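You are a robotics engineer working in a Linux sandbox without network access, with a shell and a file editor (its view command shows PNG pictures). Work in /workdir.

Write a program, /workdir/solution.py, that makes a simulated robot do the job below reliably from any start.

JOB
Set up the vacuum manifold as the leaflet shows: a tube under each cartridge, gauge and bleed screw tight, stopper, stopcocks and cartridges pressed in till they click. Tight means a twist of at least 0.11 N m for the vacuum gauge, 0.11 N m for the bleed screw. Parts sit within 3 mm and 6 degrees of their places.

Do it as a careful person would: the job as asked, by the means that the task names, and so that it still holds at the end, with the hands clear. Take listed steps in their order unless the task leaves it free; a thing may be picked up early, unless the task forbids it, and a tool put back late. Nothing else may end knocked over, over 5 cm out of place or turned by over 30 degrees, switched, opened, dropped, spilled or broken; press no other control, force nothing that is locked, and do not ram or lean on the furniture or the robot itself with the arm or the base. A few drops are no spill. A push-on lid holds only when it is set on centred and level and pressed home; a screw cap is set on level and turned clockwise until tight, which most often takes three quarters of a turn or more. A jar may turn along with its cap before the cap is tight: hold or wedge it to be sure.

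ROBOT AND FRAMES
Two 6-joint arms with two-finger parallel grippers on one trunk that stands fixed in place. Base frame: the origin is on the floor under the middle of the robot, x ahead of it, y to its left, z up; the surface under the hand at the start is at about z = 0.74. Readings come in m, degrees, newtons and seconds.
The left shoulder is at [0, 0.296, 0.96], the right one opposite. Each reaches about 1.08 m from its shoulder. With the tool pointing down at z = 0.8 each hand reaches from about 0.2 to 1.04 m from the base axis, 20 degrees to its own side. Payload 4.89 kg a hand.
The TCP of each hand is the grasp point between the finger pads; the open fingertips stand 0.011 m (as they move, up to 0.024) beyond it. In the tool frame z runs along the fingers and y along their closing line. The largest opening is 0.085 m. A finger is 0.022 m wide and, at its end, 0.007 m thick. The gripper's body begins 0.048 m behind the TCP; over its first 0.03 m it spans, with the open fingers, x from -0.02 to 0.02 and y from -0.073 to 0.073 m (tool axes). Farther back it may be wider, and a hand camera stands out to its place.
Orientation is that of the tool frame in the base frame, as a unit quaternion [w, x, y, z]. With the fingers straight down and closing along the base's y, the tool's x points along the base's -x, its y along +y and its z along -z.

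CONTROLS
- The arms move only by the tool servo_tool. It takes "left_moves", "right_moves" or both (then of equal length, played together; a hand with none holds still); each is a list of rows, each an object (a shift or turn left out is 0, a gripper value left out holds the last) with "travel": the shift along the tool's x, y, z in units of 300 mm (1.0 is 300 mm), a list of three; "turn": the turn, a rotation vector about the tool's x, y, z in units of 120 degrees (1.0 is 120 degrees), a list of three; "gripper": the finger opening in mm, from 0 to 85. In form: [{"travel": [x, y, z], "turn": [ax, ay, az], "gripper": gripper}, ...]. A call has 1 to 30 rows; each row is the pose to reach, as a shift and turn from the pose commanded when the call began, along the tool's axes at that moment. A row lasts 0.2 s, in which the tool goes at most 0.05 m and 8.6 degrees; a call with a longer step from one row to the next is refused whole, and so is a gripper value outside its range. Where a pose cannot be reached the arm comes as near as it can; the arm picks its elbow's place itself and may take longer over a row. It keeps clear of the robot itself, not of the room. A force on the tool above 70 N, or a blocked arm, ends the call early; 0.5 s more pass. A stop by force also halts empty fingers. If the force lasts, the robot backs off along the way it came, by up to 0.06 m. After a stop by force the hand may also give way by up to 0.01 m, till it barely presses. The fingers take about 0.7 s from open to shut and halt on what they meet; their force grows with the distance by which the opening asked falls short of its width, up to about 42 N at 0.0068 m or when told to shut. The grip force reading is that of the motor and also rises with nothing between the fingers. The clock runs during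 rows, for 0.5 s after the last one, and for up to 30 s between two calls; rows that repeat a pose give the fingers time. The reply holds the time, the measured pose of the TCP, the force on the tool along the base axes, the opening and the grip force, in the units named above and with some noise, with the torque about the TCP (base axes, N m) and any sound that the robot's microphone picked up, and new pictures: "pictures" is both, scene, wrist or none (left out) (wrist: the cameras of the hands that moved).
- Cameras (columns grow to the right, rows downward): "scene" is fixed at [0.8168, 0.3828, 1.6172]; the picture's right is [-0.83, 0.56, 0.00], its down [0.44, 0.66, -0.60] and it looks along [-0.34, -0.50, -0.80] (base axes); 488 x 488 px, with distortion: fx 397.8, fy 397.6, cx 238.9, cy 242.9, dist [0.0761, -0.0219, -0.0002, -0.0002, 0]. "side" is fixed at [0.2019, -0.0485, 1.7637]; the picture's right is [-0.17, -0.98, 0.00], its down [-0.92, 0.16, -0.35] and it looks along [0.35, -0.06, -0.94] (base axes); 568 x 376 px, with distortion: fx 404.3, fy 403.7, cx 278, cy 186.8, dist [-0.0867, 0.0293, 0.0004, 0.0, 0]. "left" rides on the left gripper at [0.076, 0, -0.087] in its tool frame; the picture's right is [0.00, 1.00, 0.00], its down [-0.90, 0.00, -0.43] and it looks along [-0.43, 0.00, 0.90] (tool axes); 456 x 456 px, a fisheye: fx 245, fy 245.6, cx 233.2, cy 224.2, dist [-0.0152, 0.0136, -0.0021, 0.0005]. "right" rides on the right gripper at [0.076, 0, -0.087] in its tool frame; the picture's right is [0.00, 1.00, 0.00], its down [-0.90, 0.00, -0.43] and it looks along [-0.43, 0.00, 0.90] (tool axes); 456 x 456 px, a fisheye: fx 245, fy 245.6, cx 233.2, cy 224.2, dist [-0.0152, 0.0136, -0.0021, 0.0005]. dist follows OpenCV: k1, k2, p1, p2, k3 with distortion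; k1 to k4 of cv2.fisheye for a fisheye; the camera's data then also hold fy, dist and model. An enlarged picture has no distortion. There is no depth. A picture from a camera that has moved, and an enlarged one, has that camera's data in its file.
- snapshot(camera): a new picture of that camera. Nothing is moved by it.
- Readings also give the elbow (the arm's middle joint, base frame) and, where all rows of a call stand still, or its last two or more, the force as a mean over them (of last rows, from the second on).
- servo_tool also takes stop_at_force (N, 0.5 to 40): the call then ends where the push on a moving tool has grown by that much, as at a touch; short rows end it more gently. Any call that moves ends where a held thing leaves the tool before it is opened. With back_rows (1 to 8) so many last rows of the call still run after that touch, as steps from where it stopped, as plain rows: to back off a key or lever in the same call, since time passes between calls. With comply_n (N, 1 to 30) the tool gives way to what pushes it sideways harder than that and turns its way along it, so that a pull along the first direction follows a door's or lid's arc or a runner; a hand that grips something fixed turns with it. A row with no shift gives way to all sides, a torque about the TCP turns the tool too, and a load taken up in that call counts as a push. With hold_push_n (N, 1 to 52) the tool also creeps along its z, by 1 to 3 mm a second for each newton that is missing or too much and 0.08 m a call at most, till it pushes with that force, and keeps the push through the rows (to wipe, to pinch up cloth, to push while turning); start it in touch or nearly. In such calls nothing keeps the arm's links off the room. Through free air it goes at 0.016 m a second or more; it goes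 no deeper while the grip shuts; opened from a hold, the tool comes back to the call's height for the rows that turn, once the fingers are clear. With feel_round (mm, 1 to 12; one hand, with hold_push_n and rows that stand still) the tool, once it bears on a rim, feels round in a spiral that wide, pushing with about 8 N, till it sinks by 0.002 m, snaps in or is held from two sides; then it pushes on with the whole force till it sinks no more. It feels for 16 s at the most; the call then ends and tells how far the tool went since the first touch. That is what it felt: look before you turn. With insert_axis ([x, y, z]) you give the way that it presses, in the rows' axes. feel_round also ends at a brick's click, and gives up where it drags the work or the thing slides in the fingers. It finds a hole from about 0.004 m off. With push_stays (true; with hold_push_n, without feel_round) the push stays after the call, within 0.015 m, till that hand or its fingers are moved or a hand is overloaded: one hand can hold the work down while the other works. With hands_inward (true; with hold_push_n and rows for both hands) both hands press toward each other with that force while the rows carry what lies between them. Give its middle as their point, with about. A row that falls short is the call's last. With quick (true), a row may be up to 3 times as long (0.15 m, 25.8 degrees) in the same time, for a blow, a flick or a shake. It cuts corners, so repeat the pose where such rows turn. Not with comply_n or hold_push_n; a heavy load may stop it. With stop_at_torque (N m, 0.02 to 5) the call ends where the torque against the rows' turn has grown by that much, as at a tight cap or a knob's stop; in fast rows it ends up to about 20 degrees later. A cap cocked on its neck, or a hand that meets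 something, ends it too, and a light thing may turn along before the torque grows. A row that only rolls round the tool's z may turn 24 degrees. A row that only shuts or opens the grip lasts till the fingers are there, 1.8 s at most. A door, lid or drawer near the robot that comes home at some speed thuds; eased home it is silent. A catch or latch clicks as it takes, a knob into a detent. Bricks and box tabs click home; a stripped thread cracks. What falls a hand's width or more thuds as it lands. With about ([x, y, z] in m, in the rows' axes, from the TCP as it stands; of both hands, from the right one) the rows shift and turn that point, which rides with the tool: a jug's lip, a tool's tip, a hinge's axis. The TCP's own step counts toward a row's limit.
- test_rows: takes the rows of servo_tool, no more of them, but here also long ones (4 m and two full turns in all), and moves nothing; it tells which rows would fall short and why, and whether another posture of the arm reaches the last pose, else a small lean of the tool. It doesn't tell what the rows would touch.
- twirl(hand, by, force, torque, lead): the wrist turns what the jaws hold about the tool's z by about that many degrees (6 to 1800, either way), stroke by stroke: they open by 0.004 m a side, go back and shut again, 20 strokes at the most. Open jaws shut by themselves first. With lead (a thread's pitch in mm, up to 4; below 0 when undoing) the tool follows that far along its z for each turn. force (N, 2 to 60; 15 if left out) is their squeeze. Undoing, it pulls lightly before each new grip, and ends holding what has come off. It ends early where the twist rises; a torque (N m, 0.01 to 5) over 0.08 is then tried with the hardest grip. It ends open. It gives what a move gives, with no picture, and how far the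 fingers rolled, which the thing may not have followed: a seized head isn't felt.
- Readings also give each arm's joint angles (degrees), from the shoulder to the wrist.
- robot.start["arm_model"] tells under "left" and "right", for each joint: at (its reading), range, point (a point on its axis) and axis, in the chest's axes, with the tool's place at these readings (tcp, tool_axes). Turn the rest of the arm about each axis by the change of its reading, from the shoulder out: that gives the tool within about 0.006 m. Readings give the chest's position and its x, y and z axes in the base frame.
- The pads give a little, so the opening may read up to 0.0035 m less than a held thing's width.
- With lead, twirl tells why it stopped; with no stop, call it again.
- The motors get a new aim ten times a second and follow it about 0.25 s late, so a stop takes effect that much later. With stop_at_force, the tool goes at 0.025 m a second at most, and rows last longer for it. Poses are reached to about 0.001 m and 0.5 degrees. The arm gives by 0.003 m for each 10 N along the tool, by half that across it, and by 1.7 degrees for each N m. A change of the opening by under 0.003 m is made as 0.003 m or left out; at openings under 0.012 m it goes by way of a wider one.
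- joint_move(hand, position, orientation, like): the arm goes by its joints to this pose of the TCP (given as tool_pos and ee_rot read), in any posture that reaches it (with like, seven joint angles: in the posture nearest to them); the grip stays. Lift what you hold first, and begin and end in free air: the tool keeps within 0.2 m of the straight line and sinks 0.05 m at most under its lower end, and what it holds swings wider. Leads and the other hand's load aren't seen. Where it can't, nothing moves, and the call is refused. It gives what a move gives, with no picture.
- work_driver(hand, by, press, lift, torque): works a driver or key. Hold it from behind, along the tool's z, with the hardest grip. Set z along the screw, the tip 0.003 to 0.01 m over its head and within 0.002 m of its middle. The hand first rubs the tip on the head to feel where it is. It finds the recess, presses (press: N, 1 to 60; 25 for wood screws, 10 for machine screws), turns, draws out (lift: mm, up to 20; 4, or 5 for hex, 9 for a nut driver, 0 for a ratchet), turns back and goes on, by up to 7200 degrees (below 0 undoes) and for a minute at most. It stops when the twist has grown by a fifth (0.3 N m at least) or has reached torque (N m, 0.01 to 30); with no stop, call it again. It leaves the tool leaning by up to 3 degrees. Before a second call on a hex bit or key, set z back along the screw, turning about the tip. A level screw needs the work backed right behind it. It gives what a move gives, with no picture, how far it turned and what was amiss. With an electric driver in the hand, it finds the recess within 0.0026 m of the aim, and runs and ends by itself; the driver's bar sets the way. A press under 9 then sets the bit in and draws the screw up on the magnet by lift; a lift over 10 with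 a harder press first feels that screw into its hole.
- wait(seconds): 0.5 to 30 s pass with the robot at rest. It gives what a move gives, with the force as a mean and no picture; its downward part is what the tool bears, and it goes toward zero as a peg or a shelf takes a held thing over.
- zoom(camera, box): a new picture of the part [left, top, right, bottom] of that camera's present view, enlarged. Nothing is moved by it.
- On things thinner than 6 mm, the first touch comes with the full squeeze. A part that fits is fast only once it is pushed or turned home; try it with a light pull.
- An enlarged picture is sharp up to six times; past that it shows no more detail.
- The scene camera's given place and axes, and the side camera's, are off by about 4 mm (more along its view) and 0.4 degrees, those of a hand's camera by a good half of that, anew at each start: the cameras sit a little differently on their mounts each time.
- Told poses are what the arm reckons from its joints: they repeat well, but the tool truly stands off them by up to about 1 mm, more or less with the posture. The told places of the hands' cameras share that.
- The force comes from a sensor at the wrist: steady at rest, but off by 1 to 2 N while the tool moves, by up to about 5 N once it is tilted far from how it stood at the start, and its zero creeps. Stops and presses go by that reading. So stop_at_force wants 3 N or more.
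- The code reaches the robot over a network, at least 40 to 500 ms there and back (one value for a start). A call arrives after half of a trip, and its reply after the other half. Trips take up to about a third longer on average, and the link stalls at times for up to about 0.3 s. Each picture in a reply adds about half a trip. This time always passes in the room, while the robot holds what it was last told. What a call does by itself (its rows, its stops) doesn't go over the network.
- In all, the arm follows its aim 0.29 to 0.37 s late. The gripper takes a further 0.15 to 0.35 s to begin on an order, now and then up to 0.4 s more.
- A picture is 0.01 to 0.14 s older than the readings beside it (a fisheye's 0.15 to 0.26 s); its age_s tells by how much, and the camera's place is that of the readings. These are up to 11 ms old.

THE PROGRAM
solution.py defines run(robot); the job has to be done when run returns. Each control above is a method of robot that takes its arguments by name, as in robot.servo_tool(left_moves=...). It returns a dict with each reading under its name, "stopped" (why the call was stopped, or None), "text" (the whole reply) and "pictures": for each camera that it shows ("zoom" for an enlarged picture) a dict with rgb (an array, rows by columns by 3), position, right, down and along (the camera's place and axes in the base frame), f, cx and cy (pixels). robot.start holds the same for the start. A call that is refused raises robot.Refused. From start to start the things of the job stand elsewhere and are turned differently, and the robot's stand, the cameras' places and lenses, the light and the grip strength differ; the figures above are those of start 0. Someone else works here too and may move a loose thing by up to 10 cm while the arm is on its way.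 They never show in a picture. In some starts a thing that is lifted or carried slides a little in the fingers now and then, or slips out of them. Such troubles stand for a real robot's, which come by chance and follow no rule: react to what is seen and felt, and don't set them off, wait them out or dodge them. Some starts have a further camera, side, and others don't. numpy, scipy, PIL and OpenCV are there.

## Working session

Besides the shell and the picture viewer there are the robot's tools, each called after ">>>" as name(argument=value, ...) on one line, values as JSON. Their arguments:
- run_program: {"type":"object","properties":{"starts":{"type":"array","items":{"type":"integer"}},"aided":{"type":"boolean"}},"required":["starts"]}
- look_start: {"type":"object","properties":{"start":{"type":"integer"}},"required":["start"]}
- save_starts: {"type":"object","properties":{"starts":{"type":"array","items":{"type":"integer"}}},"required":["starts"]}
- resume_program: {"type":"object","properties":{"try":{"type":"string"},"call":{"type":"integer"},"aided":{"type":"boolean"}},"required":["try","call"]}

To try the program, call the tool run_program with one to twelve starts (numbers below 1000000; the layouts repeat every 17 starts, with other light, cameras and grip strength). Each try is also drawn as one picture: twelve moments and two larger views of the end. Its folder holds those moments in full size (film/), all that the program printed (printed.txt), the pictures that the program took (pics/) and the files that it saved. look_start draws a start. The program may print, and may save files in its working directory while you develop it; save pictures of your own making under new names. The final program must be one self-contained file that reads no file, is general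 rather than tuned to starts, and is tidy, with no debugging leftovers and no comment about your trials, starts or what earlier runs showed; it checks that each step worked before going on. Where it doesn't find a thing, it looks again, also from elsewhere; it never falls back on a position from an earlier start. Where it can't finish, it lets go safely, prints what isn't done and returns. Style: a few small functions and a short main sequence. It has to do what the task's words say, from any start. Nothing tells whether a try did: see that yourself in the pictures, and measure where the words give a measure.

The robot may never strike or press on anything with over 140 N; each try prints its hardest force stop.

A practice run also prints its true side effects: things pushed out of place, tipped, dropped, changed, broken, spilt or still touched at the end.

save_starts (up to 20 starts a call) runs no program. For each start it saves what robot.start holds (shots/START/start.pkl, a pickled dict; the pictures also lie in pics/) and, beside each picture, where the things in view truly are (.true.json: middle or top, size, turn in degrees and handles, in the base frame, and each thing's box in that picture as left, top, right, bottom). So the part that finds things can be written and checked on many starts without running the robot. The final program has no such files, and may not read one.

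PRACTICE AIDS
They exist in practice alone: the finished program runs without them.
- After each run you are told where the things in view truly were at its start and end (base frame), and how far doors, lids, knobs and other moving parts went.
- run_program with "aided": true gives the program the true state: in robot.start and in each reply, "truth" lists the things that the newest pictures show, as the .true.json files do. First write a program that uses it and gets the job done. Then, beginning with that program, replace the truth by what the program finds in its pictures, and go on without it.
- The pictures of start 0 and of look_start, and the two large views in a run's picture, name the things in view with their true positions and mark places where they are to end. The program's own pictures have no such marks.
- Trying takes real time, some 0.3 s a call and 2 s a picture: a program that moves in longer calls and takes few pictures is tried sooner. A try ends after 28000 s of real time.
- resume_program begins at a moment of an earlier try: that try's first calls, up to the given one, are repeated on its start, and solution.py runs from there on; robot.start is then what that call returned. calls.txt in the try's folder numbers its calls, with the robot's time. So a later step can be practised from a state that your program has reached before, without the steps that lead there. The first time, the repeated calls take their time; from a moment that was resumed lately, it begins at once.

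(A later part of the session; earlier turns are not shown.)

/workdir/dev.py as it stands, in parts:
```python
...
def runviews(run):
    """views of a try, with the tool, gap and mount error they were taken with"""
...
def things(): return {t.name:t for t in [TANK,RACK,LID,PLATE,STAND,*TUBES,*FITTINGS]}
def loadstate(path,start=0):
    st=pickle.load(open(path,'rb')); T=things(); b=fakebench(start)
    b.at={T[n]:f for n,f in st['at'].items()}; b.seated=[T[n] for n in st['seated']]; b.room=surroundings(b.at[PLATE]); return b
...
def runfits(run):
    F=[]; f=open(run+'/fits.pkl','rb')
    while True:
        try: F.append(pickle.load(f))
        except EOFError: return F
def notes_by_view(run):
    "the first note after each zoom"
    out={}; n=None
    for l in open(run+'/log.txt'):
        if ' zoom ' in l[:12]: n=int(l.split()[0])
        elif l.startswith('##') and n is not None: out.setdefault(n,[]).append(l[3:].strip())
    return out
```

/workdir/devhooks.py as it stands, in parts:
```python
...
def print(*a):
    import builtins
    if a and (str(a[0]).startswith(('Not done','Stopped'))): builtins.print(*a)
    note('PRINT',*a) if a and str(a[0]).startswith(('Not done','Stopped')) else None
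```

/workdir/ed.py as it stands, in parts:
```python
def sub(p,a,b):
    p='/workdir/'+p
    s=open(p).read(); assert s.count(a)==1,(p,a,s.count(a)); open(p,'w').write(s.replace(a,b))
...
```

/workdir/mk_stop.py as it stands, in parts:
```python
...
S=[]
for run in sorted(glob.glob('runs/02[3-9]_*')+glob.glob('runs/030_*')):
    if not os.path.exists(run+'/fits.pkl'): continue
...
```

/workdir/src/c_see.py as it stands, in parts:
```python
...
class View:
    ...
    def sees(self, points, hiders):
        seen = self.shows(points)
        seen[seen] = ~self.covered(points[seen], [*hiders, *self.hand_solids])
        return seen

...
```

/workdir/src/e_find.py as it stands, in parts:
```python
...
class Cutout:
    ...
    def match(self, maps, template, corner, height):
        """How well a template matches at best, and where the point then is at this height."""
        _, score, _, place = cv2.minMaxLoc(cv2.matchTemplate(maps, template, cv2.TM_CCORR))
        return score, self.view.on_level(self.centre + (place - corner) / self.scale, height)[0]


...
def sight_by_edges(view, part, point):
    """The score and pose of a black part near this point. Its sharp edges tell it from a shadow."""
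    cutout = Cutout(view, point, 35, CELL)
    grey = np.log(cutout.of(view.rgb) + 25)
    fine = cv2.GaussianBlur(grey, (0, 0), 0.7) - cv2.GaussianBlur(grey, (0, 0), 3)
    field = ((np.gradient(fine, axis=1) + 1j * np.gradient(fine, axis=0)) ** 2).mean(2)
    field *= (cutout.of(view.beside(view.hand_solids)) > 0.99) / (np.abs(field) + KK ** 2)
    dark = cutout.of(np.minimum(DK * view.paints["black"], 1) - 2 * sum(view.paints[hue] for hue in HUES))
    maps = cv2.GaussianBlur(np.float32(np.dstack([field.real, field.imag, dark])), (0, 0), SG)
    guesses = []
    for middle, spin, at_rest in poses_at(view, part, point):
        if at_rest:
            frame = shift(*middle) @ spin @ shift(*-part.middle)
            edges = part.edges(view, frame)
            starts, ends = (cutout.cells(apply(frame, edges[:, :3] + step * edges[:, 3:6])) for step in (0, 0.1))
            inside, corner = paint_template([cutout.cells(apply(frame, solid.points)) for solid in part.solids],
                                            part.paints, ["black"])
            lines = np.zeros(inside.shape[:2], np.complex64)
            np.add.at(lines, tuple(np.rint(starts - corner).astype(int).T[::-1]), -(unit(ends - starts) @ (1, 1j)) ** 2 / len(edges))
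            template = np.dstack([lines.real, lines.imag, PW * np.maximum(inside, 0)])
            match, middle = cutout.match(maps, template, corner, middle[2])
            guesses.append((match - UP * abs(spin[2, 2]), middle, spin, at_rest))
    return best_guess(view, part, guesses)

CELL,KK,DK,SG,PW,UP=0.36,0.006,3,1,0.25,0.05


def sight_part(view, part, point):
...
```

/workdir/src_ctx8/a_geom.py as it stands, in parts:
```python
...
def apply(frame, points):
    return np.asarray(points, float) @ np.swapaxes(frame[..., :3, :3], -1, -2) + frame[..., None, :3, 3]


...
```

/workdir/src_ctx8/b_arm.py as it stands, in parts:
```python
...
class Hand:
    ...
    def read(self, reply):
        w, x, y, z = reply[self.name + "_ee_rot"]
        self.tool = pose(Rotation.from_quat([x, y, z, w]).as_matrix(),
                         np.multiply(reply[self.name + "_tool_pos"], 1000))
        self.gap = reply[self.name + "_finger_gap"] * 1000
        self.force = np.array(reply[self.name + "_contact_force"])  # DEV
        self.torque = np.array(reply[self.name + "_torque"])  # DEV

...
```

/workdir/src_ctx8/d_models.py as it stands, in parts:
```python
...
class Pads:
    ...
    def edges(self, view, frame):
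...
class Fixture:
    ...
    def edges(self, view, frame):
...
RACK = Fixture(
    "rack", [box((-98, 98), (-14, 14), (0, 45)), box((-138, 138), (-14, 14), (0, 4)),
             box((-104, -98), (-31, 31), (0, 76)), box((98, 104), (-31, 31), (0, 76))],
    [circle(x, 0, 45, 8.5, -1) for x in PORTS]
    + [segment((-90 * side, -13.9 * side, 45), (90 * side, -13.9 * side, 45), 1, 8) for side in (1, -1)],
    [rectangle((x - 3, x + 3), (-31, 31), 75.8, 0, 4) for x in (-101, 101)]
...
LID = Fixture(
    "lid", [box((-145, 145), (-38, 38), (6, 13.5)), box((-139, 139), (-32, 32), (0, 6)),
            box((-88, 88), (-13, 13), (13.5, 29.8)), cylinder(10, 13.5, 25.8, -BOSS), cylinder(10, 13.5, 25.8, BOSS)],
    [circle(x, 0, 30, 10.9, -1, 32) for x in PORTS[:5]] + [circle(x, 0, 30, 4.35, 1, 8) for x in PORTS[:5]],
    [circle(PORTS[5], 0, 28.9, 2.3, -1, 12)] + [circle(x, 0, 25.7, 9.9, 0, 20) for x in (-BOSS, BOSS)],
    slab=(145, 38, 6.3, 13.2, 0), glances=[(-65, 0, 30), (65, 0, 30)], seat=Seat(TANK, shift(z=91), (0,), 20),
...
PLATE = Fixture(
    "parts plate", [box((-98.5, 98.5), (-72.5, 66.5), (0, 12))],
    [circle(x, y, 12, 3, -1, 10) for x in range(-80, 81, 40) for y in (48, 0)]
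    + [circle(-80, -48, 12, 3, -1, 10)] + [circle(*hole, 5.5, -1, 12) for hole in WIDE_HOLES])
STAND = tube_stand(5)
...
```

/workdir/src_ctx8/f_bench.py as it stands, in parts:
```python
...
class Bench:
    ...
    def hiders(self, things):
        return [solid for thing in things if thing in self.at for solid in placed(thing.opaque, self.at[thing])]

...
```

```bash
cd /workdir && python3 - <<'EOF'
from ed import *
sub('src/e_find.py','''
CELL,KK,DK,SG,PW,UP=0.36,0.006,3,1,0.25,0.05
''','')
s=open('src/e_find.py').read()
for a,b in (('35, CELL)','35, 0.36)'),('KK ** 2','0.006 ** 2'),('DK *','3 *'),('(0, 0), SG)','(0, 0), 1)'),('PW *','0.35 *'),('UP *','0.05 *')):
    assert s.count(a)==1,a; s=s.replace(a,b)
open('src/e_find.py','w').write(s)
EOF
cat > t_share.py <<'EOF'
from dev import *
import re,os
T=things(); out=[]
for run in sorted(glob.glob('runs/029_*')+glob.glob('runs/030_*')):
    V={v.n:v for v in runviews(run)}; N=notes_by_view(run)
    for r in runfits(run):
        l=(N.get(r['views'][-1]) or [''])[0]
        m=re.match(r'measure (.*?) ([0-9.]+) (\d+)',l)
        if not m: continue
        th=T[r['thing']]
        if not isinstance(th,Part): continue
        b=loadstate(run+'/state_%s.pkl'%th.name.replace(' ','_'))
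        hid=b.hiders([PLATE,STAND,RACK,LID]); f=r['frame']
        sh=np.mean(np.concatenate([V[n].sees(apply(f,th.edges(V[n],f)[:,:3]),hid) for n in r['views']]))
        out.append((th.name.split()[0] if 'tube' in th.name else th.name.split()[-1],float(m[2]),sh,run[5:],r['views'][0]))
for k in sorted({o[0] for o in out}):
    o=sorted([x for x in out if x[0]==k],key=lambda x:x[2])
    print(k,len(o),'median share %.2f'%np.median([x[2] for x in o]),'score pct',np.percentile([x[1] for x in o],[0,5,20,50]),[(x[1],round(float(x[2]),2),x[3][-2:],x[4]) for x in o if x[2]<0.72][:45])
EOF
python3 t_share.py
```

```text
cartridge 93 median share 1.00 score pct [0.52 0.55 0.58 0.62] []
gauge 22 median share 1.00 score pct [0.52 0.58 0.6  0.65] []
screw 18 median share 1.00 score pct [0.64 0.65 0.66 0.72] []
stopcock 123 median share 1.00 score pct [0.33 0.61 0.64 0.68] []
stopper 76 median share 0.66 score pct [0.27 0.35 0.49 0.54] [(0.44, 0.14, '36', 414), (0.59, 0.18, '33', 246), (0.48, 0.2, '33', 242), (0.59, 0.21, '33', 262), (0.52, 0.22, '33', 254), (0.55, 0.22, '33', 258), (0.52, 0.22, '33', 270), (0.53, 0.23, '33', 266), (0.53, 0.23, '33', 294), (0.51, 0.23, '33', 350), (0.53, 0.23, '33', 310), (0.53, 0.23, '33', 318), (0.44, 0.25, '33', 362), (0.49, 0.26, '36', 410), (0.54, 0.26, '33', 346), (0.51, 0.27, '33', 338), (0.51, 0.27, '33', 306), (0.5, 0.27, '33', 326), (0.54, 0.27, '33', 330), (0.54, 0.27, '33', 274), (0.58, 0.27, '33', 298), (0.51, 0.27, '33', 302), (0.53, 0.27, '33', 322), (0.53, 0.27, '33', 354), (0.35, 0.28, '36', 361), (0.52, 0.28, '33', 290), (0.57, 0.28, '33', 250), (0.52, 0.28, '33', 342), (0.51, 0.28, '33', 358), (0.5, 0.33, '36', 357), (0.52, 0.35, '33', 334), (0.34, 0.35, '36', 431), (0.51, 0.36, '33', 282), (0.51, 0.38, '33', 286), (0.46, 0.39, '33',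 314), (0.46, 0.45, '33', 278), (0.27, 0.54, '36', 237), (0.47, 0.65, '25', 275), (0.34, 0.66, '25', 308)]
tube 89 median share 0.79 score pct [1. 1. 2. 3.] []
```

```bash
cd /workdir && N=1 ./lg 030_start34 "===== purple stopcock" 40 170; echo; ./cx 030_start34 "stopped on its way" 6 3 | cut -c1-200; echo; N=1 ./lg 030_start31 "===== red stopcock" 20 170; echo; grep -n "70 N\|force.*70\|backed" runs/030_start36/log.txt | cut -c1-420
```

```text
## ===== purple stopcock call 433 t 1061.60
## measure purple stopcock 0.66 4 (679.5 -232.5 747.1 0.3 90.0) was (679.6 -233.9 746.5 -1.4 90.0)
## push purple stopcock right (696.4 -232.8 769.5 60.0 140.0) [-21.65 12.5 0. ]
## measure purple stopcock 0.64 4 (668.2 -225.5 747.5 22.8 90.0) was (667.8 -225.1 746.3 22.6 90.0)
## push purple stopcock right (685.2 -209.4 768.5 -90.0 180.0) [-50. 0. 0.]
## measure purple stopcock 0.72 4 (631.7 -229.7 746.4 7.4 90.0) was (633.2 -229.8 746.3 7.1 90.0)
## push purple stopcock right (652.4 -218.5 767.4 -105.0 180.0) [-48.3 12.94 0. ]
## measure purple stopcock 0.69 4 (616.1 -224.6 746.2 -0.4 89.3) was (617.3 -226.3 746.4 -0.5 89.9)
## TROUBLE no grasp reaches the purple stopcock
## plan purple stopcock right pass w 20 less 0 room 1.61 (618.7 -213.9 765.0 89.2 177.0)
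## measure purple stopcock 0.62 4 (615.8 -225.0 746.0 -0.7 89.9) was (616.1 -224.6 746.2 -0.4 89.3)
## push purple stopcock right (639.4 -211.6 769.4 75.0 160.0) [-48.3 12.94 0. ]
## plan purple stopcock right pass w 4.30 less 0 room 1.84 (604.6 -225.4 764.9 -91.8 179.9)
## measure purple stopcock 0.63 4 (606.0 -224.3 746.1 -1.7 89.9) was (604.7 -221.9 746.3 -1.7 89.9)
## plan purple stopcock right pass w 20 less 0 room 1.26 (609.7 -213.4 764.7 88.3 179.9)
## measure purple stopcock 0.68 4 (605.4 -222.6 745.8 -1.5 87.9) was (606.0 -224.3 746.1 -1.7 89.9)
## push purple stopcock right (629.4 -209.2 769.8 75.0 160.0) [-48.3 12.94 0. ]
## measure purple stopcock 0.66 4 (576.2 -213.9 745.7 -20.6 90.0) was (575.1 -213.5 746.4 -20.9 90.0)
## push purple stopcock right (607.6 -209.7 769.0 75.0 160.0) [-43.3 25. 0. ]
## TROUBLE no grasp reaches the purple stopcock
## measure purple stopcock 0.65 4 (558.7 -204.0 746.1 -23.2 90.0) was (557.3 -204.0 746.5 -24.5 89.9)
## push purple stopcock right (586.8 -197.7 769.4 60.0 160.0) [-43.3 25. 0. ]
## plan purple stopcock right pass w 4.30 less 0 room 3.31 (535.3 -193.6 766.9 56.3 168.0)
## measure purple stopcock 0.68 4 (541.6 -193.4 746.7 -35.0 90.0) was (540.9 -193.1 746.2 -33.7 89.9)
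## plan purple stopcock right pass w 4.30 less 0 room 2.94 (536.0 -193.8 767.4 55.0 168.0)
## offered purple stopcock 0.76 0.76 d[1.2 1.1 -0.9 | 1.2 -0.1 -2.3] gap 4.40
## carrier lid 0.83 (617.2 -14.4 830.2 -91.8 0.0) d[-0.5 0.4 0.0 | -0.0 -0.0 -0.4] rivals 0.67 0.65
## held purple stopcock 0.70 0.70 d[0.4 0.0 -0.5 | 0.1 -0.0 0.4] gap 20.00
## touch purple stopcock 1.09
## pressed purple stopcock 18 -0.31 True
## seated purple stopcock 0.70 d[0.0 0.2 0.2 | 0.1 0.0 1.1]
## ===== red cartridge call 553 t 1412.00
## plan red cartridge right seat w 15.50 less 0 room 33.59 (451.6 -359.6 766.9 -103.6 138.9)
## measure red cartridge 0.68 4 (439.4 -417.6 747.5 77.8 86.1) was (437.6 -417.0 745.1 77.5 86.1)
## plan red cartridge right seat w 15.50 less 0 room 33.99 (453.2 -360.1 769.3 -103.3 138.9)
## carrier lid 0.86 (616.9 -14.7 829.6 -91.5 0.0) d[0.3 -0.3 -0.5 | -0.0 -0.0 0.3] rivals 0.74 0.78
## held red cartridge 0.56 0.56 d[0.2 0.0 -0.2 | 0.1 -0.0 0.0] gap 15.60
## touch red cartridge 7.10
## pressed red cartridge 18 -0.30 True
## seated red cartridge 0.68 d[-0.3 -0.0 0.2 | 0.2 -0.0 0.0]

393 988.7s l n5 -> (444.2 10.2 887.2 -97.3 134.5) gap 32.0 F[1.2 0.5 1.5] 
394 991.0s l n8 saf=8 -> (443.7 -16.9 861.6 -97.3 134.5) gap 32.0 F[1.3 0.6 1. ] 
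395 993.0s l n6 saf=6 -> (443.9 -22.8 855.7 -97.3 134.5) gap 32.0 F[1.3 0.9 1.4] 
396 994.5s l n2 -> (443.6 -22.4 855.3 -97.1 134.4) gap 20.0 F[1.2 3. 1.4] 
## TROUBLE the blue stopcock slipped from the fingers
397 995.7s r n16 -> (474.4 -109.4 868.1 -108.2 142.4) gap 0.0 F[ 1.7 -1. 0.1] STOP 3 (right hand): the held thing left the tool; STOP 3 (right hand): the held thing left 
## TROUBLE the right arm was stopped on its way
398 999.0s r n13 -> (399.0 -340.1 1099.7 180.0 180.0) gap 0.0 F[ 0.8 -0.1 -0.1] 
399 1001.4s l n8 -> (446.8 30.2 948.4 -90.1 175.7) gap 84.8 F[ 0.1 0.2 -0.5] 
## plan blue stopcock left pass w 4.30 less 0 room 52.66 (433.8 103.1 765.2 -78.5 180.0)
--

## ===== red stopcock call 274 t 823.10
## plan red stopcock right pass w 4.30 less 0 room 66.70 (480.9 -281.6 765.1 120.4 179.9)
## measure red stopcock 0.73 4 (481.6 -285.1 745.3 30.3 89.9) was (482.7 -284.7 746.5 30.3 89.9)
## plan red stopcock right pass w 4.30 less 0 room 66.48 (479.8 -282.0 764.0 120.4 179.9)
## offered red stopcock 0.66 0.66 d[-0.1 1.7 -0.0 | 0.8 -0.7 -5.9] gap 4.00
## carrier lid 0.90 (726.5 -21.4 830.3 -89.0 0.0) d[0.8 0.1 -0.8 | 0.0 0.0 0.0] rivals 0.89 0.85
## held red stopcock 0.71 0.71 d[-0.1 0.0 -0.1 | 0.0 -0.1 -2.2] gap 20.00
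## touch red stopcock 1.58
## pressed red stopcock 18 0.38 True
## seated red stopcock 0.73 d[-0.1 -0.2 0.4 | 0.3 -0.0 17.3]
## TROUBLE the red stopcock does not sit right
## plan red stopcock left seat w 20 less 0 room 9.30 (722.0 47.8 892.7 -71.7 179.7)
## measure red stopcock 0.71 4 (725.1 49.1 851.3 -161.3 0.3) was (725.4 48.7 851.6 -161.7 0.3)
## plan red stopcock left seat w 20 less 0 room 8.95 (721.8 48.2 892.4 -71.3 179.7)
## touch red stopcock 0.02
## pressed red stopcock 18 -0.08 True
## seated red stopcock 0.75 d[0.1 -0.6 0.2 | 0.2 0.1 1.5]
## ===== yellow stopcock call 321 t 916.80
## plan yellow stopcock left shift w 35 less 0 room 3.31 (667.9 -220.6 764.5 -89.9 180.0)
## measure yellow stopcock 0.68 4 (685.7 -225.7 746.2 -89.8 90.0) was (685.4 -224.6 746.5 -89.9 90.0)

1571:604 1860.9s r servo moves=16 stop_at_force=7 -> (701.8 -455.6 769.3 yaw -119.8 tilt 159.8) gap 0.0 F[0.  0.  0.1] T[ 0.03  0.01 -0.01]  
1589:613 1882.6s r servo moves=17 stop_at_force=5 -> (701.3 -444.4 766.9 yaw -75.2 tilt 179.8) gap 0.0 F[0.2 1.2 0.2] T[-0.17  0.07 -0.01]  
1590:614 1885.5s r servo moves=16 stop_at_force=7 -> (662.0 -454.7 768.2 yaw -75.0 tilt 179.8) gap 0.0 F[0.8 0.6 0.6] T[-0.06  0.11 -0.03] stopped in row 12 (right hand): the force on the tool passed its limit at 70 N (the readings are from after the stop); the commanded pose is now the measured one stops so far: 1, the hardest at 70 N | stopped in row 12 (right hand): the force on the tool passed its limit at 70 N (
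1591:615 1887.6s r servo moves=7 -> (662.6 -454.4 813.4 yaw -75.0 tilt 179.8) gap 0.0 F[-0.2  0.1 -0.1] T[-0.04  0.   -0.03]  stops so far: 1, the hardest at 70 N
1592:616 1889.6s r servo moves=6 -> (601.9 -401.1 948.4 yaw -60.1 tilt 176.0) gap 85.3 F[-0.1  1.3  0.4] T[-0.2  -0.02 -0.03]  stops so far: 1, the hardest at 70 N
1599:618 1894.2s r servo moves=6 -> (625.0 -450.1 809.7 yaw -41.9 tilt 179.5) gap 24.4 F[ 0.8  0.7 -0.1] T[-0.11  0.14 -0.01]  stops so far: 1, the hardest at 70 N
1601:620 1896.0s r servo moves=5 -> (658.9 -412.9 824.5 yaw -41.9 tilt 179.5) gap 24.4 F[-0.1 -0.1  0.8] T[ 0.02  0.01 -0.03]  stops so far: 1, the hardest at 70 N
1605:622 1898.7s r servo moves=5 -> (625.3 -449.8 810.1 yaw -41.6 tilt 179.7) gap 14.4 F[-0.2  1.1  0.2] T[-0.15  0.   -0.01]  stops so far: 1, the hardest at 70 N
1606:623 1901.0s r servo moves=8 stop_at_force=8 -> (625.4 -449.7 772.9 yaw -41.6 tilt 179.7) gap 14.4 F[0.6 0.  0.1] T[ 0.    0.1  -0.02]  stops so far: 1, the hardest at 70 N
1607:624 1903.1s r servo moves=7 stop_at_force=6 -> (625.0 -449.7 764.7 yaw -41.6 tilt 179.7) gap 14.4 F[0.4 1.  0.8] T[-0.14  0.05  0.  ]  stops so far: 1, the hardest at 70 N
1608:625 1904.6s r servo moves=2 -> (625.0 -449.7 764.7 yaw -41.6 tilt 179.7) gap 4.4 F[0.1 1.3 0.7] T[-0.19  0.03  0.  ]  stops so far: 1, the hardest at 70 N
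1609:626 1905.9s r servo moves=3 -> (624.8 -449.9 778.6 yaw -41.6 tilt 179.7) gap 4.4 F[ 0.   0.4 -0.3] T[-0.07  0.01 -0.03]  stops so far: 1, the hardest at 70 N
1610:627 1907.8s r servo moves=6 -> (624.9 -449.7 823.9 yaw -41.6 tilt 179.7) gap 4.4 F[0.  0.2 0.1] T[-0.02  0.04 -0.02]  stops so far: 1, the hardest at 70 N
1611:628 1914.1s r servo moves=19 -> (578.6 -206.3 885.8 yaw -179.3 tilt 153.1) gap 4.4 F[0.3 0.9 0.7] T[-0.16  0.06  0.01]  stops so far: 1, the hardest at 70 N
1612:629 1918.4s r servo moves=18 -> (494.4 -68.5 839.7 yaw 90.0 tilt 134.8) gap 4.4 F[1.7 0.8 0.2] T[-0.11  0.19  0.17]  stops so far: 1, the hardest at 70 N
1613:630 1922.0s l servo moves=14 -> (490.4 10.0 887.0 yaw -117.4 tilt 135.1) gap 42.0 F[ 1.5 -1.3 -0.3] T[ 0.12  0.18 -0.17]  stops so far: 1, the hardest at 70 N
1615:632 1923.8s l servo moves=5 -> (442.9 33.2 885.8 yaw -117.4 tilt 135.1) gap 42.0 F[ 1.5 -1.2 -0.4] T[ 0.13  0.16 -0.16]  stops so far: 1, the hardest at 70 N
1618:634 1927.8s l servo moves=5 -> (491.5 8.4 887.1 yaw -115.0 tilt 134.3) gap 32.0 F[ 1.5 -1.3 -0.4] T[ 0.12  0.17 -0.16]  stops so far: 1, the hardest at 70 N
1619:635 1930.1s l servo moves=8 stop_at_force=8 -> (490.7 -18.0 861.8 yaw -114.9 tilt 134.4) gap 32.0 F[ 1.8 -1.1 -0.3] T[ 0.12  0.18 -0.19]  stops so far: 1, the hardest at 70 N
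1620:636 1932.0s l servo moves=6 stop_at_force=6 -> (491.2 -23.9 856.6 yaw -114.5 tilt 134.3) gap 32.0 F[ 1.9 -1.2 -0.5] T[ 0.1   0.22 -0.21]  stops so far: 1, the hardest at 70 N
1621:637 1933.5s l servo moves=2 -> (491.4 -23.9 856.7 yaw -114.4 tilt 134.4) gap 20.0 F[ 2.4 -1.5 -0.3] T[ 0.13  0.19 -0.19]  stops so far: 1, the hardest at 70 N
1622:638 1935.1s r servo moves=2 -> (494.3 -68.5 839.8 yaw 90.0 tilt 134.8) gap 14.0 F[1.9 1.4 0.7] T[-0.2   0.21  0.2 ]  stops so far: 1, the hardest at 70 N
1623:639 1937.2s r servo moves=7 -> (494.6 -114.0 885.1 yaw 90.0 tilt 134.8) gap 14.0 F[1.4 2.  0.1] T[-0.22  0.16  0.12]  stops so far: 1, the hardest at 70 N
1624:640 1941.2s r servo moves=16 -> (399.6 -340.6 1100.2 yaw 179.8 tilt 179.6) gap 14.0 F[0.3 1.6 0.1] T[-0.2   0.06 -0.02]  stops so far: 1, the hardest at 70 N
1625:641 1945.1s l servo moves=14 -> (661.9 -131.9 912.2 yaw -90.0 tilt 179.8) gap 20.0 F[0.9 0.5 0.8] T[-0.04  0.12  0.01]  stops so far: 1, the hardest at 70 N
1631:645 1947.8s l servo moves=3 -> (661.0 -131.4 905.0 yaw -91.0 tilt 179.5) gap 20.0 F[1.2 0.3 0.9] T[0.01 0.16 0.03]  stops so far: 1, the hardest at 70 N
1632:646 1950.7s l servo moves=14 stop_at_force=5 -> (661.1 -131.6 894.0 yaw -91.0 tilt 179.5) gap 20.0 F[0.7 0.6 2.3] T[-0.07  0.1   0.  ] stopped in row 11 (left hand): the force on the tool changed by as much as was asked; the commanded pose now lies on the row's line, as far along as the tool got stops so far: 1, the hardest at 70 N | stopped in row 11 (left hand): the force on the tool changed by as much as was 
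1634:647 1953.0s l servo moves=8 hold_push_n=18 insert_axis=[0.008485798989385751, -7.20152672366546e-05, 0.9999639923663818] -> (661.1 -131.5 892.5 yaw -91.0 tilt 179.5) gap 20.0 F[-2.1  2.5 17.6] T[0.02 0.16 0.  ]  heard: snap | stops so far: 1, the hardest at 70 N
1636:648 1955.0s l servo moves=2 -> (661.1 -131.5 892.5 yaw -91.1 tilt 179.5) gap 32.0 F[0.7 0.2 0.7] T[-0.01  0.08  0.  ]  stops so far: 1, the hardest at 70 N
1637:649 1957.1s l servo moves=7 -> (661.1 -131.5 948.5 yaw -91.1 tilt 179.5) gap 32.0 F[0.5 0.2 0.5] T[0.   0.06 0.  ]  stops so far: 1, the hardest at 70 N
1642:651 1962.3s l servo moves=20 -> (400.4 339.6 1098.3 yaw 180.0 tilt 180.0) gap 32.0 F[ 1.  -0.3  0.7] T[ 0.09  0.13 -0.01]  stops so far: 1, the hardest at 70 N
1643:652 1965.9s r servo moves=14 -> (621.2 -427.7 927.9 yaw 79.4 tilt 157.1) gap 36.9 F[-1.   0.2 -0.6] T[-0.05 -0.14 -0.01]  stops so far: 1, the hardest at 70 N
1644:653 1969.4s r servo moves=14 -> (651.2 -485.5 800.9 yaw -6.2 tilt 137.6) gap 36.9 F[-2.   0.6 -0.9] T[-0.04 -0.28 -0.02]  stops so far: 1, the hardest at 70 N
1646:655 1971.0s r servo moves=4 -> (644.1 -454.5 811.9 yaw -6.1 tilt 137.6) gap 36.9 F[-2.3  0.4  0. ] T[-0.03 -0.25 -0.03]  stops so far: 1, the hardest at 70 N
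1650:657 1973.4s r servo moves=4 -> (651.8 -484.0 801.6 yaw -6.1 tilt 137.6) gap 26.8 F[-1.7  0.2 -0.6] T[-0.01 -0.21  0.  ]  stops so far: 1, the hardest at 70 N
1651:658 1975.8s r servo moves=8 stop_at_force=8 -> (677.4 -486.3 774.2 yaw -6.1 tilt 137.6) gap 26.8 F[-1.2  0.9 -0.3] T[-0.09 -0.14 -0.06]  stops so far: 1, the hardest at 70 N
1652:659 1977.9s r servo moves=7 stop_at_force=6 -> (682.2 -487.7 767.8 yaw -5.7 tilt 137.7) gap 26.8 F[-1.8  0.4  0. ] T[-0.03 -0.18 -0.01]  stops so far: 1, the hardest at 70 N
1653:660 1979.4s r servo moves=2 -> (682.2 -487.7 767.8 yaw -5.7 tilt 137.7) gap 15.6 F[-2.   0.5 -0.1] T[-0.04 -0.21 -0.01]  stops so far: 1, the hardest at 70 N
1654:661 1980.7s r servo moves=3 -> (682.1 -487.3 781.6 yaw -5.7 tilt 137.9) gap 15.6 F[-2.   0.1 -0.8] T[ 0.01 -0.26  0.01]  stops so far: 1, the hardest at 70 N
1655:662 1982.6s r servo moves=6 -> (652.0 -483.7 814.7 yaw -5.7 tilt 137.7) gap 15.6 F[-1.1  0.1 -1.4] T[ 0.02 -0.23  0.  ]  stops so far: 1, the hardest at 70 N
1656:663 1988.5s r servo moves=20 -> (698.2 -286.3 981.6 yaw 116.0 tilt 140.3) gap 15.6 F[-0.3  1.1 -0.3] T[-0.1  -0.03 -0.1 ]  stops so far: 1, the hardest at 70 N
1657:664 1993.2s r servo moves=20 -> (659.1 -36.8 957.5 yaw -104.8 tilt 135.0) gap 15.6 F[ 1.3 -0.4 -0.5] T[0.09 0.13 0.14]  stops so far: 1, the hardest at 70 N
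1663:668 1995.6s r servo moves=3 -> (659.1 -36.8 951.3 yaw -104.3 tilt 135.1) gap 15.6 F[0.3 0.8 0. ] T[-0.09  0.06  0.01]  stops so far: 1, the hardest at 70 N
1664:669 1998.0s r servo moves=15 stop_at_force=6 -> (659.0 -37.0 945.2 yaw -104.0 tilt 134.6) gap 15.6 F[1.7 0.4 1.9] T[-0.04  0.18  0.15] stopped in row 9 (right hand): the force on the tool changed by as much as was asked; the commanded pose now lies on the row's line, as far along as the tool got stops so far: 1, the hardest at 70 N | stopped in row 9 (right hand): the force on the tool changed by as much as was 
1666:670 2000.3s r servo moves=8 hold_push_n=18 insert_axis=[0.7119022559099077, 0.012378090020289945, 0.7021694673779498] -> (658.6 -37.5 937.7 yaw -103.8 tilt 134.3) gap 15.6 F[ 0.6  1.  17.1] T[0.09 0.18 0.16]  heard: snap | stops so far: 1, the hardest at 70 N
1668:671 2002.2s r servo moves=2 -> (658.6 -37.7 937.8 yaw -103.8 tilt 134.2) gap 27.2 F[1.2 0.4 0.8] T[-0.15  0.17  0.12]  stops so far: 1, the hardest at 70 N
1669:672 2004.3s r servo moves=7 -> (646.3 -81.3 976.0 yaw -104.3 tilt 135.1) gap 27.2 F[0.9 0.8 0.3] T[-0.12  0.14  0.05]  stops so far: 1, the hardest at 70 N
1674:674 2007.6s r servo moves=10 -> (471.7 -237.3 808.9 yaw -143.3 tilt 176.9) gap 35.2 F[0.3 0.8 0.1] T[-0.1   0.08 -0.02]  stops so far: 1, the hardest at 70 N
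1676:676 2009.4s r servo moves=5 -> (441.6 -198.3 824.0 yaw -143.3 tilt 176.8) gap 35.2 F[ 0.3 -0.2 -0.1] T[ 0.02  0.06 -0.01]  stops so far: 1, the hardest at 70 N
1680:678 2012.2s r servo moves=5 -> (469.5 -238.3 810.8 yaw -143.7 tilt 178.6) gap 25.2 F[0.4 0.7 0.1] T[-0.1   0.1  -0.02]  stops so far: 1, the hardest at 70 N
1681:679 2014.5s r servo moves=8 stop_at_force=8 -> (469.9 -238.1 774.0 yaw -143.7 tilt 178.6) gap 25.2 F[ 0.2  1.3 -0.2] T[-0.18  0.05 -0.02]  stops so far: 1, the hardest at 70 N
1682:680 2016.4s r servo moves=6 stop_at_force=6 -> (470.2 -238.0 766.0 yaw -143.7 tilt 178.6) gap 25.2 F[0.4 0.6 0.6] T[-0.08  0.09  0.  ]  stops so far: 1, the hardest at 70 N
1683:681 2017.9s r servo moves=2 -> (470.2 -238.0 766.0 yaw -143.7 tilt 178.6) gap 15.2 F[0.5 0.7 0.7] T[-0.1  0.1  0. ]  stops so far: 1, the hardest at 70 N
< truncated lines 128-135 >
...ce=8 -> (487.4 -16.8 863.7 yaw 0.6 tilt 135.6) gap 28.8 F[ 1.7 -1.3  0. ] T[ 0.17  0.19 -0.17]  stops so far: 1, the hardest at 70 N
1695:692 2041.6s l servo moves=6 stop_at_force=6 -> (487.0 -21.9 858.1 yaw 0.6 tilt 135.6) gap 28.8 F[ 1.1 -1.5 -0.6] T[ 0.13  0.12 -0.1 ]  stops so far: 1, the hardest at 70 N
1696:693 2043.1s l servo moves=2 -> (487.1 -21.9 858.2 yaw 0.6 tilt 135.6) gap 15.2 F[ 1.  -1.8 -0.5] T[ 0.27  0.12 -0.09]  stops so far: 1, the hardest at 70 N
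1697:694 2044.6s r servo moves=2 -> (507.9 -62.3 842.7 yaw -35.3 tilt 135.0) gap 26.0 F[ 1.4  0.  -0.1] T[0.01 0.14 0.13]  stops so far: 1, the hardest at 70 N
1698:695 2046.7s r servo moves=7 -> (507.2 -108.0 888.1 yaw -35.3 tilt 135.0) gap 26.0 F[1.7 0.6 0.8] T[-0.14  0.19  0.16]  stops so far: 1, the hardest at 70 N
1699:696 2051.7s r servo moves=21 -> (401.5 -341.0 1100.6 yaw -179.8 tilt 179.8) gap 26.0 F[-0.1  0.   0.1] T[ 0.02  0.   -0.01]  stops so far: 1, the hardest at 70 N
1700:697 2059.0s l servo moves=24 -> (606.9 -37.7 958.3 yaw 135.1 tilt 176.5) gap 15.2 F[ 0.2 -0.2  0.9] T[0.07 0.03 0.01]  stops so far: 1, the hardest at 70 N
1701:698 2064.5s l servo moves=24 -> (660.8 -60.2 955.2 yaw -105.1 tilt 134.8) gap 15.2 F[0.6 1.5 3.3] T[-0.44  0.06  0.01]  stops so far: 1, the hardest at 70 N
1707:702 2066.8s l servo moves=3 -> (662.7 -59.7 948.2 yaw -105.7 tilt 135.2) gap 15.2 F[-0.1  1.5  2.9] T[-0.42 -0.02 -0.05]  stops so far: 1, the hardest at 70 N
1708:703 2069.0s l servo moves=14 stop_at_force=6 -> (662.5 -60.2 941.7 yaw -105.7 tilt 135.2) gap 15.2 F[-0.4  2.4  2.5] T[-0.51 -0.01 -0.08] stopped in row 8 (left hand): the force on the tool changed by as much as was asked; the commanded pose now lies on the row's line, as far along as the tool got stops so far: 1, the hardest at 70 N | stopped in row 8 (left hand): the force on the tool changed by as much as was
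1710:704 2071.3s l servo moves=8 hold_push_n=18 insert_axis=[0.7050801786278278, -0.012905340844124369, 0.7090101507622066] -> (662.3 -60.6 935.8 yaw -105.8 tilt 134.7) gap 15.2 F[-1.3  2.7 16.8] T[-0.1   0.03  0.  ]  heard: snap | stops so far: 1, the hardest at 70 N
1712:705 2073.5s l servo moves=2 -> (662.3 -60.6 935.8 yaw -105.8 tilt 134.7) gap 29.1 F[0.  1.1 3. ] T[-0.38  0.   -0.02]  stops so far: 1, the hardest at 70 N
1713:706 2075.6s l servo moves=7 -> (651.1 -104.7 975.1 yaw -105.8 tilt 134.7) gap 29.1 F[-0.2  2.2  2.5] T[-0.42 -0.03 -0.11]  stops so far: 1, the hardest at 70 N
1718:708 2081.0s l servo moves=20 -> (398.1 339.3 1097.3 yaw -179.7 tilt 179.7) gap 29.1 F[0.7 0.  0.5] T[0.06 0.09 0.  ]  stops so far: 1, the hardest at 70 N
1719:709 2086.0s r servo moves=21 -> (916.8 -64.8 812.2 yaw -155.5 tilt 163.1) gap 36.0 F[-0.6 -0.2  0.3] T[ 0.03 -0.05  0.01]  stops so far: 1, the hardest at 70 N
1721:711 2087.9s r servo moves=5 -> (894.0 -18.3 816.5 yaw -155.5 tilt 163.1) gap 36.0 F[-1.9  0.6 -0.5] T[-0.08 -0.28 -0.01]  stops so far: 1, the hardest at 70 N
1725:713 2090.5s r servo moves=4 -> (914.1 -63.9 812.4 yaw -155.5 tilt 163.2) gap 26.0 F[-0.4  1.   0.8] T[-0.13  0.02 -0.04]  stops so far: 1, the hardest at 70 N
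1726:714 2092.8s r servo moves=8 stop_at_force=8 -> (924.1 -68.5 777.6 yaw -155.5 tilt 163.2) gap 26.0 F[-1.3  0.8  0.1] T[-0.09 -0.14 -0.03]  stops so far: 1, the hardest at 70 N
1727:715 2094.9s r servo moves=7 stop_at_force=6 -> (926.1 -69.2 769.9 yaw -155.5 tilt 163.2) gap 26.0 F[-0.7  0.3  0.2] T[-0.04 -0.07  0.  ]  stops so far: 1, the hardest at 70 N
1728:716 2096.4s r servo moves=2 -> (926.1 -69.2 769.9 yaw -155.5 tilt 163.2) gap 15.6 F[-0.9 -0.1  0.2] T[ 0.02 -0.1   0.01]  stops so far: 1, the hardest at 70 N
1729:717 2097.7s r servo moves=3 -> (926.0 -68.9 783.5 yaw -155.5 tilt 163.2) gap 15.6 F[-1.2  0.5 -0.3] T[-0.08 -0.15 -0.02]  stops so far: 1, the hardest at 70 N
1730:718 2099.4s r servo moves=5 -> (913.6 -63.4 826.5 yaw -155.5 tilt 163.2) gap 15.6 F[-0.6 -0.6 -0.8] T[ 0.07 -0.09  0.01]  stops so far: 1, the hardest at 70 N
1731:719 2106.1s r servo moves=20 -> (430.6 -316.0 1071.9 yaw 165.4 tilt 175.6) gap 15.6 F[ 0.7  0.7 -0.1] T[-0.08  0.12 -0.03]  stops so far: 1, the hardest at 70 N
1732:720 2110.6s r servo moves=19 -> (484.0 -59.8 847.3 yaw 36.9 tilt 141.0) gap 15.2 F[1.5 1.1 0.4] T[-0.15  0.18  0.13]  stops so far: 1, the hardest at 70 N
1733:721 2113.7s l servo moves=12 -> (499.7 10.3 904.9 yaw 173.4 tilt 141.2) gap 39.2 F[ 1.7 -1.   0. ] T[ 0.14  0.22 -0.17]  stops so far: 1, the hardest at 70 N
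1735:723 2115.6s l servo moves=5 -> (507.1 57.8 884.7 yaw 173.3 tilt 141.0) gap 39.2 F[ 1.  -2.1 -0.6] T[ 0.21  0.12 -0.12]  stops so far: 1, the hardest at 70 N
1738:725 2118.6s l servo moves=5 -> (497.4 0.4 890.1 yaw 175.5 tilt 140.4) gap 29.1 F[ 1.4 -0.2 -0.3] T[ 0.02  0.17 -0.15]  stops so far: 1, the hardest at 70 N
1739:726 2120.9s l servo moves=8 stop_at_force=8 -> (499.7 -23.3 862.4 yaw 175.6 tilt 140.2) gap 29.1 F[ 2.8 -0.7 -0.2] T[ 0.03  0.15 -0.1 ]  stops so far: 1, the hardest at 70 N
1740:727 2122.8s l servo moves=6 stop_at_force=6 -> (499.4 -27.8 855.7 yaw 175.6 tilt 140.2) gap 29.1 F[ 2.  -0.5 -0.7] T[ 0.03  0.11 -0.07]  stops so far: 1, the hardest at 70 N
1741:728 2124.5s l servo moves=2 -> (499.2 -28.6 855.7 yaw 175.5 tilt 140.7) gap 15.6 F[1.8 0.1 0.4] T[ 0.32  0.13 -0.07]  stops so far: 1, the hardest at 70 N
1742:729 2126.1s r servo moves=2 -> (483.7 -60.4 847.7 yaw 36.9 tilt 141.2) gap 25.2 F[1.5 0.8 0.2] T[-0.11  0.2   0.12]  stops so far: 1, the hardest at 70 N
1743:730 2128.2s r servo moves=7 -> (483.4 -101.1 898.0 yaw 36.9 tilt 141.2) gap 25.2 F[ 1.8  1.1 -0.2] T[-0.1   0.23  0.15]  stops so far: 1, the hardest at 70 N
1744:731 2133.2s r servo moves=21 -> (398.8 -340.0 1098.7 yaw -180.0 tilt 179.8) gap 25.2 F[0.6 0.3 0.1] T[-0.02  0.11 -0.01]  stops so far: 1, the hardest at 70 N
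1745:732 2138.5s l servo moves=15 -> (527.6 -55.8 980.1 yaw -125.0 tilt 161.0) gap 15.6 F[0.1 0.  1.1] T[-0.03 -0.02 -0.01]  stops so far: 1, the hardest at 70 N
1746:733 2142.1s l servo moves=14 -> (661.7 -87.9 955.5 yaw -105.2 tilt 134.7) gap 15.6 F[-0.2  1.5  3.3] T[-0.45 -0.02 -0.09]  stops so far: 1, the hardest at 70 N
1752:737 2144.4s l servo moves=3 -> (661.6 -87.7 948.2 yaw -105.2 tilt 134.7) gap 15.6 F[0.1 1.7 3.4] T[-0.48  0.01 -0.06]  stops so far: 1, the hardest at 70 N
1753:738 2146.5s l servo moves=15 stop_at_force=6 -> (661.7 -87.9 942.6 yaw -105.2 tilt 134.7) gap 15.6 F[0.1 2.  4.1] T[-0.45  0.03 -0.03] stopped in row 7 (left hand): the force on the tool changed by as much as was asked; the commanded pose now lies on the row's line, as far along as the tool got stops so far: 1, the hardest at 70 N | stopped in row 7 (left hand): the force on the tool changed by as much as was as
1755:739 2148.8s l servo moves=8 hold_push_n=18 insert_axis=[0.71061524003759, -0.002299402155439556, 0.7035770699618099] -> (661.5 -88.1 942.6 yaw -105.3 tilt 134.5) gap 15.6 F[-1.1  1.5 18. ] T[-0.27  0.05 -0.03]  stops so far: 1, the hardest at 70 N
1757:740 2150.7s l servo moves=6 -> (663.2 -88.8 949.1 yaw -104.8 tilt 134.8) gap 15.6 F[-0.3  1.7  2.7] T[-0.41 -0.05 -0.1 ]  stops so far: 1, the hardest at 70 N
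1758:741 2153.1s l servo moves=14 stop_at_force=6 -> (662.8 -88.9 942.9 yaw -104.8 tilt 134.8) gap 15.6 F[-0.1  1.5  3.5] T[-0.39 -0.03 -0.07] stopped in row 9 (left hand): the force on the tool changed by as much as was asked; the commanded pose now lies on the row's line, as far along as the tool got stops so far: 1, the hardest at 70 N | stopped in row 9 (left hand): the force on the tool changed by as much as was
1760:742 2155.4s l servo moves=8 hold_push_n=18 insert_axis=[0.7092209503961151, -0.0032481234286903526, 0.7049787891939894] -> (662.3 -89.3 942.8 yaw -104.4 tilt 134.4) gap 15.6 F[-0.4  2.6 17.9] T[-0.23  0.   -0.04]  stops so far: 1, the hardest at 70 N
1762:743 2157.3s l servo moves=6 -> (663.0 -85.4 949.4 yaw -104.7 tilt 134.7) gap 15.6 F[0.  1.5 2.6] T[-0.37 -0.03 -0.06]  stops so far: 1, the hardest at 70 N
1763:744 2159.8s l servo moves=14 stop_at_force=6 -> (662.7 -85.0 940.6 yaw -104.6 tilt 134.6) gap 15.6 F[0.1 1.6 4.5] T[-0.37 -0.05 -0.06] stopped in row 10 (left hand): the force on the tool changed by as much as was asked; the commanded pose now lies on the row's line, as far along as the tool got stops so far: 1, the hardest at 70 N | stopped in row 10 (left hand): the force on the tool changed by as much as was 
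1765:745 2162.1s l servo moves=8 hold_push_n=18 insert_axis=[0.7117094137640954, -0.00052014720165805, 0.7024738000854241] -> (662.6 -85.4 933.7 yaw -104.5 tilt 134.2) gap 15.6 F[-0.8  2.7 16.6] T[-0.2  -0.05 -0.08]  heard: snap | stops so far: 1, the hardest at 70 N
1767:746 2164.0s l servo moves=2 -> (662.5 -85.5 933.7 yaw -104.4 tilt 134.3) gap 29.1 F[0.  1.4 3. ] T[-0.4   0.   -0.06]  stops so far: 1, the hardest at 70 N
1768:747 2165.6s l servo moves=7 -> (653.6 -114.8 959.5 yaw -105.0 tilt 135.0) gap 29.1 F[0.  1.8 2.7] T[-0.39 -0.03 -0.08]  left hand out of reach, approached as far as the arm can: row 4 (row 4: joint 3 at its end (1 is at the shoulder); short by 0.008 m and 0.0 degrees) | stops so far: 1, the hardest at 70 N
1773:749 2170.8s l servo moves=20 -> (398.1 338.5 1101.6 yaw -179.8 tilt 179.8) gap 29.1 F[ 1.  -1.3  0.6] T[0.22 0.12 0.  ]  stops so far: 1, the hardest at 70 N
1774:750 2174.0s r servo moves=12 -> (571.3 -344.8 799.4 yaw -162.0 tilt 138.2) gap 37.2 F[ 0.9 -0.1  0.3] T[ 0.07  0.08 -0.05]  stops so far: 1, the hardest at 70 N
1776:752 2175.8s r servo moves=5 -> (596.4 -389.0 811.1 yaw -162.0 tilt 138.2) gap 37.2 F[-0.1  1.   1.2] T[-0.03 -0.13  0.06]  stops so far: 1, the hardest at 70 N
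1780:754 2178.4s r servo moves=5 -> (571.2 -343.4 802.7 yaw -162.0 tilt 138.2) gap 27.2 F[-0.1  0.8  0.2] T[-0.05 -0.03  0.05]  stops so far: 1, the hardest at 70 N
1781:755 2180.7s r servo moves=8 stop_at_force=8 -> (547.4 -352.0 774.6 yaw -162.0 tilt 138.2) gap 27.2 F[0.4 0.5 0.5] T[ 0.03 -0.03  0.01]  stops so far: 1, the hardest at 70 N
1782:756 2182.6s r servo moves=6 stop_at_force=6 -> (542.6 -353.2 769.1 yaw -162.0 tilt 138.2) gap 27.2 F[1.1 0.3 0.6] T[ 0.04  0.05 -0.04]  stops so far: 1, the hardest at 70 N
1783:757 2184.1s r servo moves=2 -> (542.7 -353.1 769.1 yaw -161.5 tilt 138.2) gap 15.6 F[1.6 0.4 0.2] T[ 0.02  0.13 -0.05]  stops so far: 1, the hardest at 70 N
1784:758 2185.4s r servo moves=3 -> (542.7 -353.4 783.6 yaw -161.5 tilt 138.2) gap 15.6 F[0.6 0.6 0.9] T[-0.02 -0.03  0.01]  stops so far: 1, the hardest at 70 N
1785:759 2187.3s r servo moves=6 -> (571.1 -344.2 816.5 yaw -161.5 tilt 138.2) gap 15.6 F[0.  0.6 0.2] T[-0.02 -0.02  0.03]  stops so far: 1, the hardest at 70 N
1786:760 2191.4s r servo moves=13 -> (636.8 -225.9 952.3 yaw -140.4 tilt 160.3) gap 15.6 F[0.3 0.1 0.4] T[-0.02  0.04  0.  ]  stops so far: 1, the hardest at 70 N
1787:761 2194.6s r servo moves=12 -> (661.2 -121.0 957.5 yaw -105.1 tilt 134.8) gap 15.6 F[1.5 0.4 1.1] T[-0.15  0.21  0.12]  stops so far: 1, the hardest at 70 N
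1793:765 2197.0s r servo moves=3 -> (660.7 -121.8 950.7 yaw -105.7 tilt 134.7) gap 15.6 F[1.  1.2 0.9] T[-0.23  0.16  0.08]  stops so far: 1, the hardest at 70 N
1794:766 2199.1s r servo moves=14 stop_at_force=6 -> (660.5 -121.7 944.0 yaw -105.4 tilt 134.6) gap 15.6 F[ 1.3  0.9 -0.4] T[-0.14  0.15  0.1 ] stopped in row 8 (right hand): the force on the tool changed by as much as was asked; the commanded pose now lies on the row's line, as far along as the tool got stops so far: 1, the hardest at 70 N | stopped in row 8 (right hand): the force on the tool changed by as much as 
1796:767 2201.4s r servo moves=8 hold_push_n=18 insert_axis=[0.7125108615984872, -0.005841515154242138, 0.7016367641485757] -> (660.9 -122.1 937.8 yaw -105.2 tilt 134.0) gap 15.6 F[-0.7  1.7 18.7] T[0.29 0.12 0.11]  heard: snap | stops so far: 1, the hardest at 70 N
1798:768 2203.3s r servo moves=2 -> (660.8 -122.3 937.8 yaw -105.3 tilt 134.0) gap 27.2 F[0.9 1.3 0.6] T[-0.17  0.14  0.06]  stops so far: 1, the hardest at 70 N
1799:769 2205.5s r servo moves=7 -> (648.8 -165.8 975.1 yaw -106.0 tilt 135.0) gap 27.2 F[ 1.2  0.4 -0.1] T[-0.04  0.15  0.1 ]  stops so far: 1, the hardest at 70 N
1804:771 2211.2s r servo moves=22 -> (428.0 -125.2 802.4 yaw -38.2 tilt 137.6) gap 37.2 F[-1.9  0.3 -0.5] T[-0.05 -0.23  0.09]  stops so far: 1, the hardest at 70 N
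1806:773 2213.1s r servo moves=5 -> (388.7 -158.0 813.0 yaw -38.3 tilt 137.6) gap 37.2 F[-1.6  0.8 -0.9] T[-0.09 -0.21  0.03]  stops so far: 1, the hardest at 70 N
1810:775 2215.6s r servo moves=5 -> (429.4 -125.3 801.5 yaw -38.6 tilt 137.5) gap 27.2 F[-2.3  0.1 -0.8] T[-0.02 -0.3   0.13]  stops so far: 1, the hardest at 70 N
1811:776 2217.9s r servo moves=8 stop_at_force=8 -> (448.6 -140.6 773.9 yaw -38.6 tilt 137.5) gap 27.2 F[-2.4  0.3 -1.3] T[-0.07 -0.33  0.14]  stops so far: 1, the hardest at 70 N
1812:777 2220.1s r servo moves=7 stop_at_force=6 -> (453.3 -144.3 768.4 yaw -38.7 tilt 138.0) gap 27.2 F[-2.   0.3 -0.6] T[-0.04 -0.25  0.09]  stops so far: 1, the hardest at 70 N
1813:778 2221.6s r servo moves=2 -> (453.3 -144.2 768.5 yaw -38.7 tilt 138.0) gap 15.6 F[-1.9  0.1 -0.8] T[-0.03 -0.25  0.09]  stops so far: 1, the hardest at 70 N
1814:779 2222.9s r servo moves=3 -> (453.5 -144.5 782.2 yaw -38.7 tilt 138.0) gap 15.6 F[-2.3  0.8 -0.9] T[-0.09 -0.29  0.07]  stops so far: 1, the hardest at 70 N
1815:780 2224.6s r servo moves=5 -> (429.4 -125.8 815.9 yaw -38.7 tilt 138.0) gap 15.6 F[-2.2  0.3 -0.8] T[-0.03 -0.27  0.09]  stops so far: 1, the hardest at 70 N
1816:781 2230.9s r servo moves=24 -> (659.3 -148.5 957.9 yaw -105.1 tilt 134.7) gap 15.6 F[1.  0.2 0.5] T[-0.08  0.11  0.09]  stops so far: 1, the hardest at 70 N
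1822:785 2233.4s r servo moves=3 -> (659.2 -148.6 950.0 yaw -104.8 tilt 134.8) gap 15.6 F[ 1.2  0.7 -0.1] T[-0.07  0.14  0.07]  stops so far: 1, the hardest at 70 N
1823:786 2235.5s r servo moves=14 stop_at_force=6 -> (659.5 -148.9 944.2 yaw -104.7 tilt 134.7) gap 15.6 F[1.  0.3 2. ] T[-0.06  0.1   0.05] stopped in row 8 (right hand): the force on the tool changed by as much as was asked; the commanded pose now lies on the row's line, as far along as the tool got stops so far: 1, the hardest at 70 N | stopped in row 8 (right hand): the force on the tool changed by as much as was
1825:787 2237.8s r servo moves=8 hold_push_n=18 insert_axis=[0.7108598455455789, 0.004563925415272174, 0.7033188825673029] -> (659.6 -149.8 937.1 yaw -104.2 tilt 133.9) gap 15.6 F[-0.1  0.5 17.2] T[0.23 0.12 0.11]  heard: snap | stops so far: 1, the hardest at 70 N
1827:788 2239.7s r servo moves=2 -> (659.5 -150.0 937.2 yaw -104.3 tilt 133.9) gap 27.2 F[0.9 0.2 0. ] T[-0.03  0.14  0.09]  stops so far: 1, the hardest at 70 N
1828:789 2241.9s r servo moves=7 -> (647.1 -193.3 975.0 yaw -104.9 tilt 134.5) gap 27.2 F[ 0.6  0.9 -0.7] T[-0.04  0.06  0.03]  stops so far: 1, the hardest at 70 N
1831:791 2245.5s r servo moves=14 -> (400.4 -340.5 1100.8 yaw -180.0 tilt 179.6) gap 27.2 F[-0.3  1.2  0.5] T[-0.15 -0.02 -0.02]  stops so far: 1, the hardest at 70 N
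```

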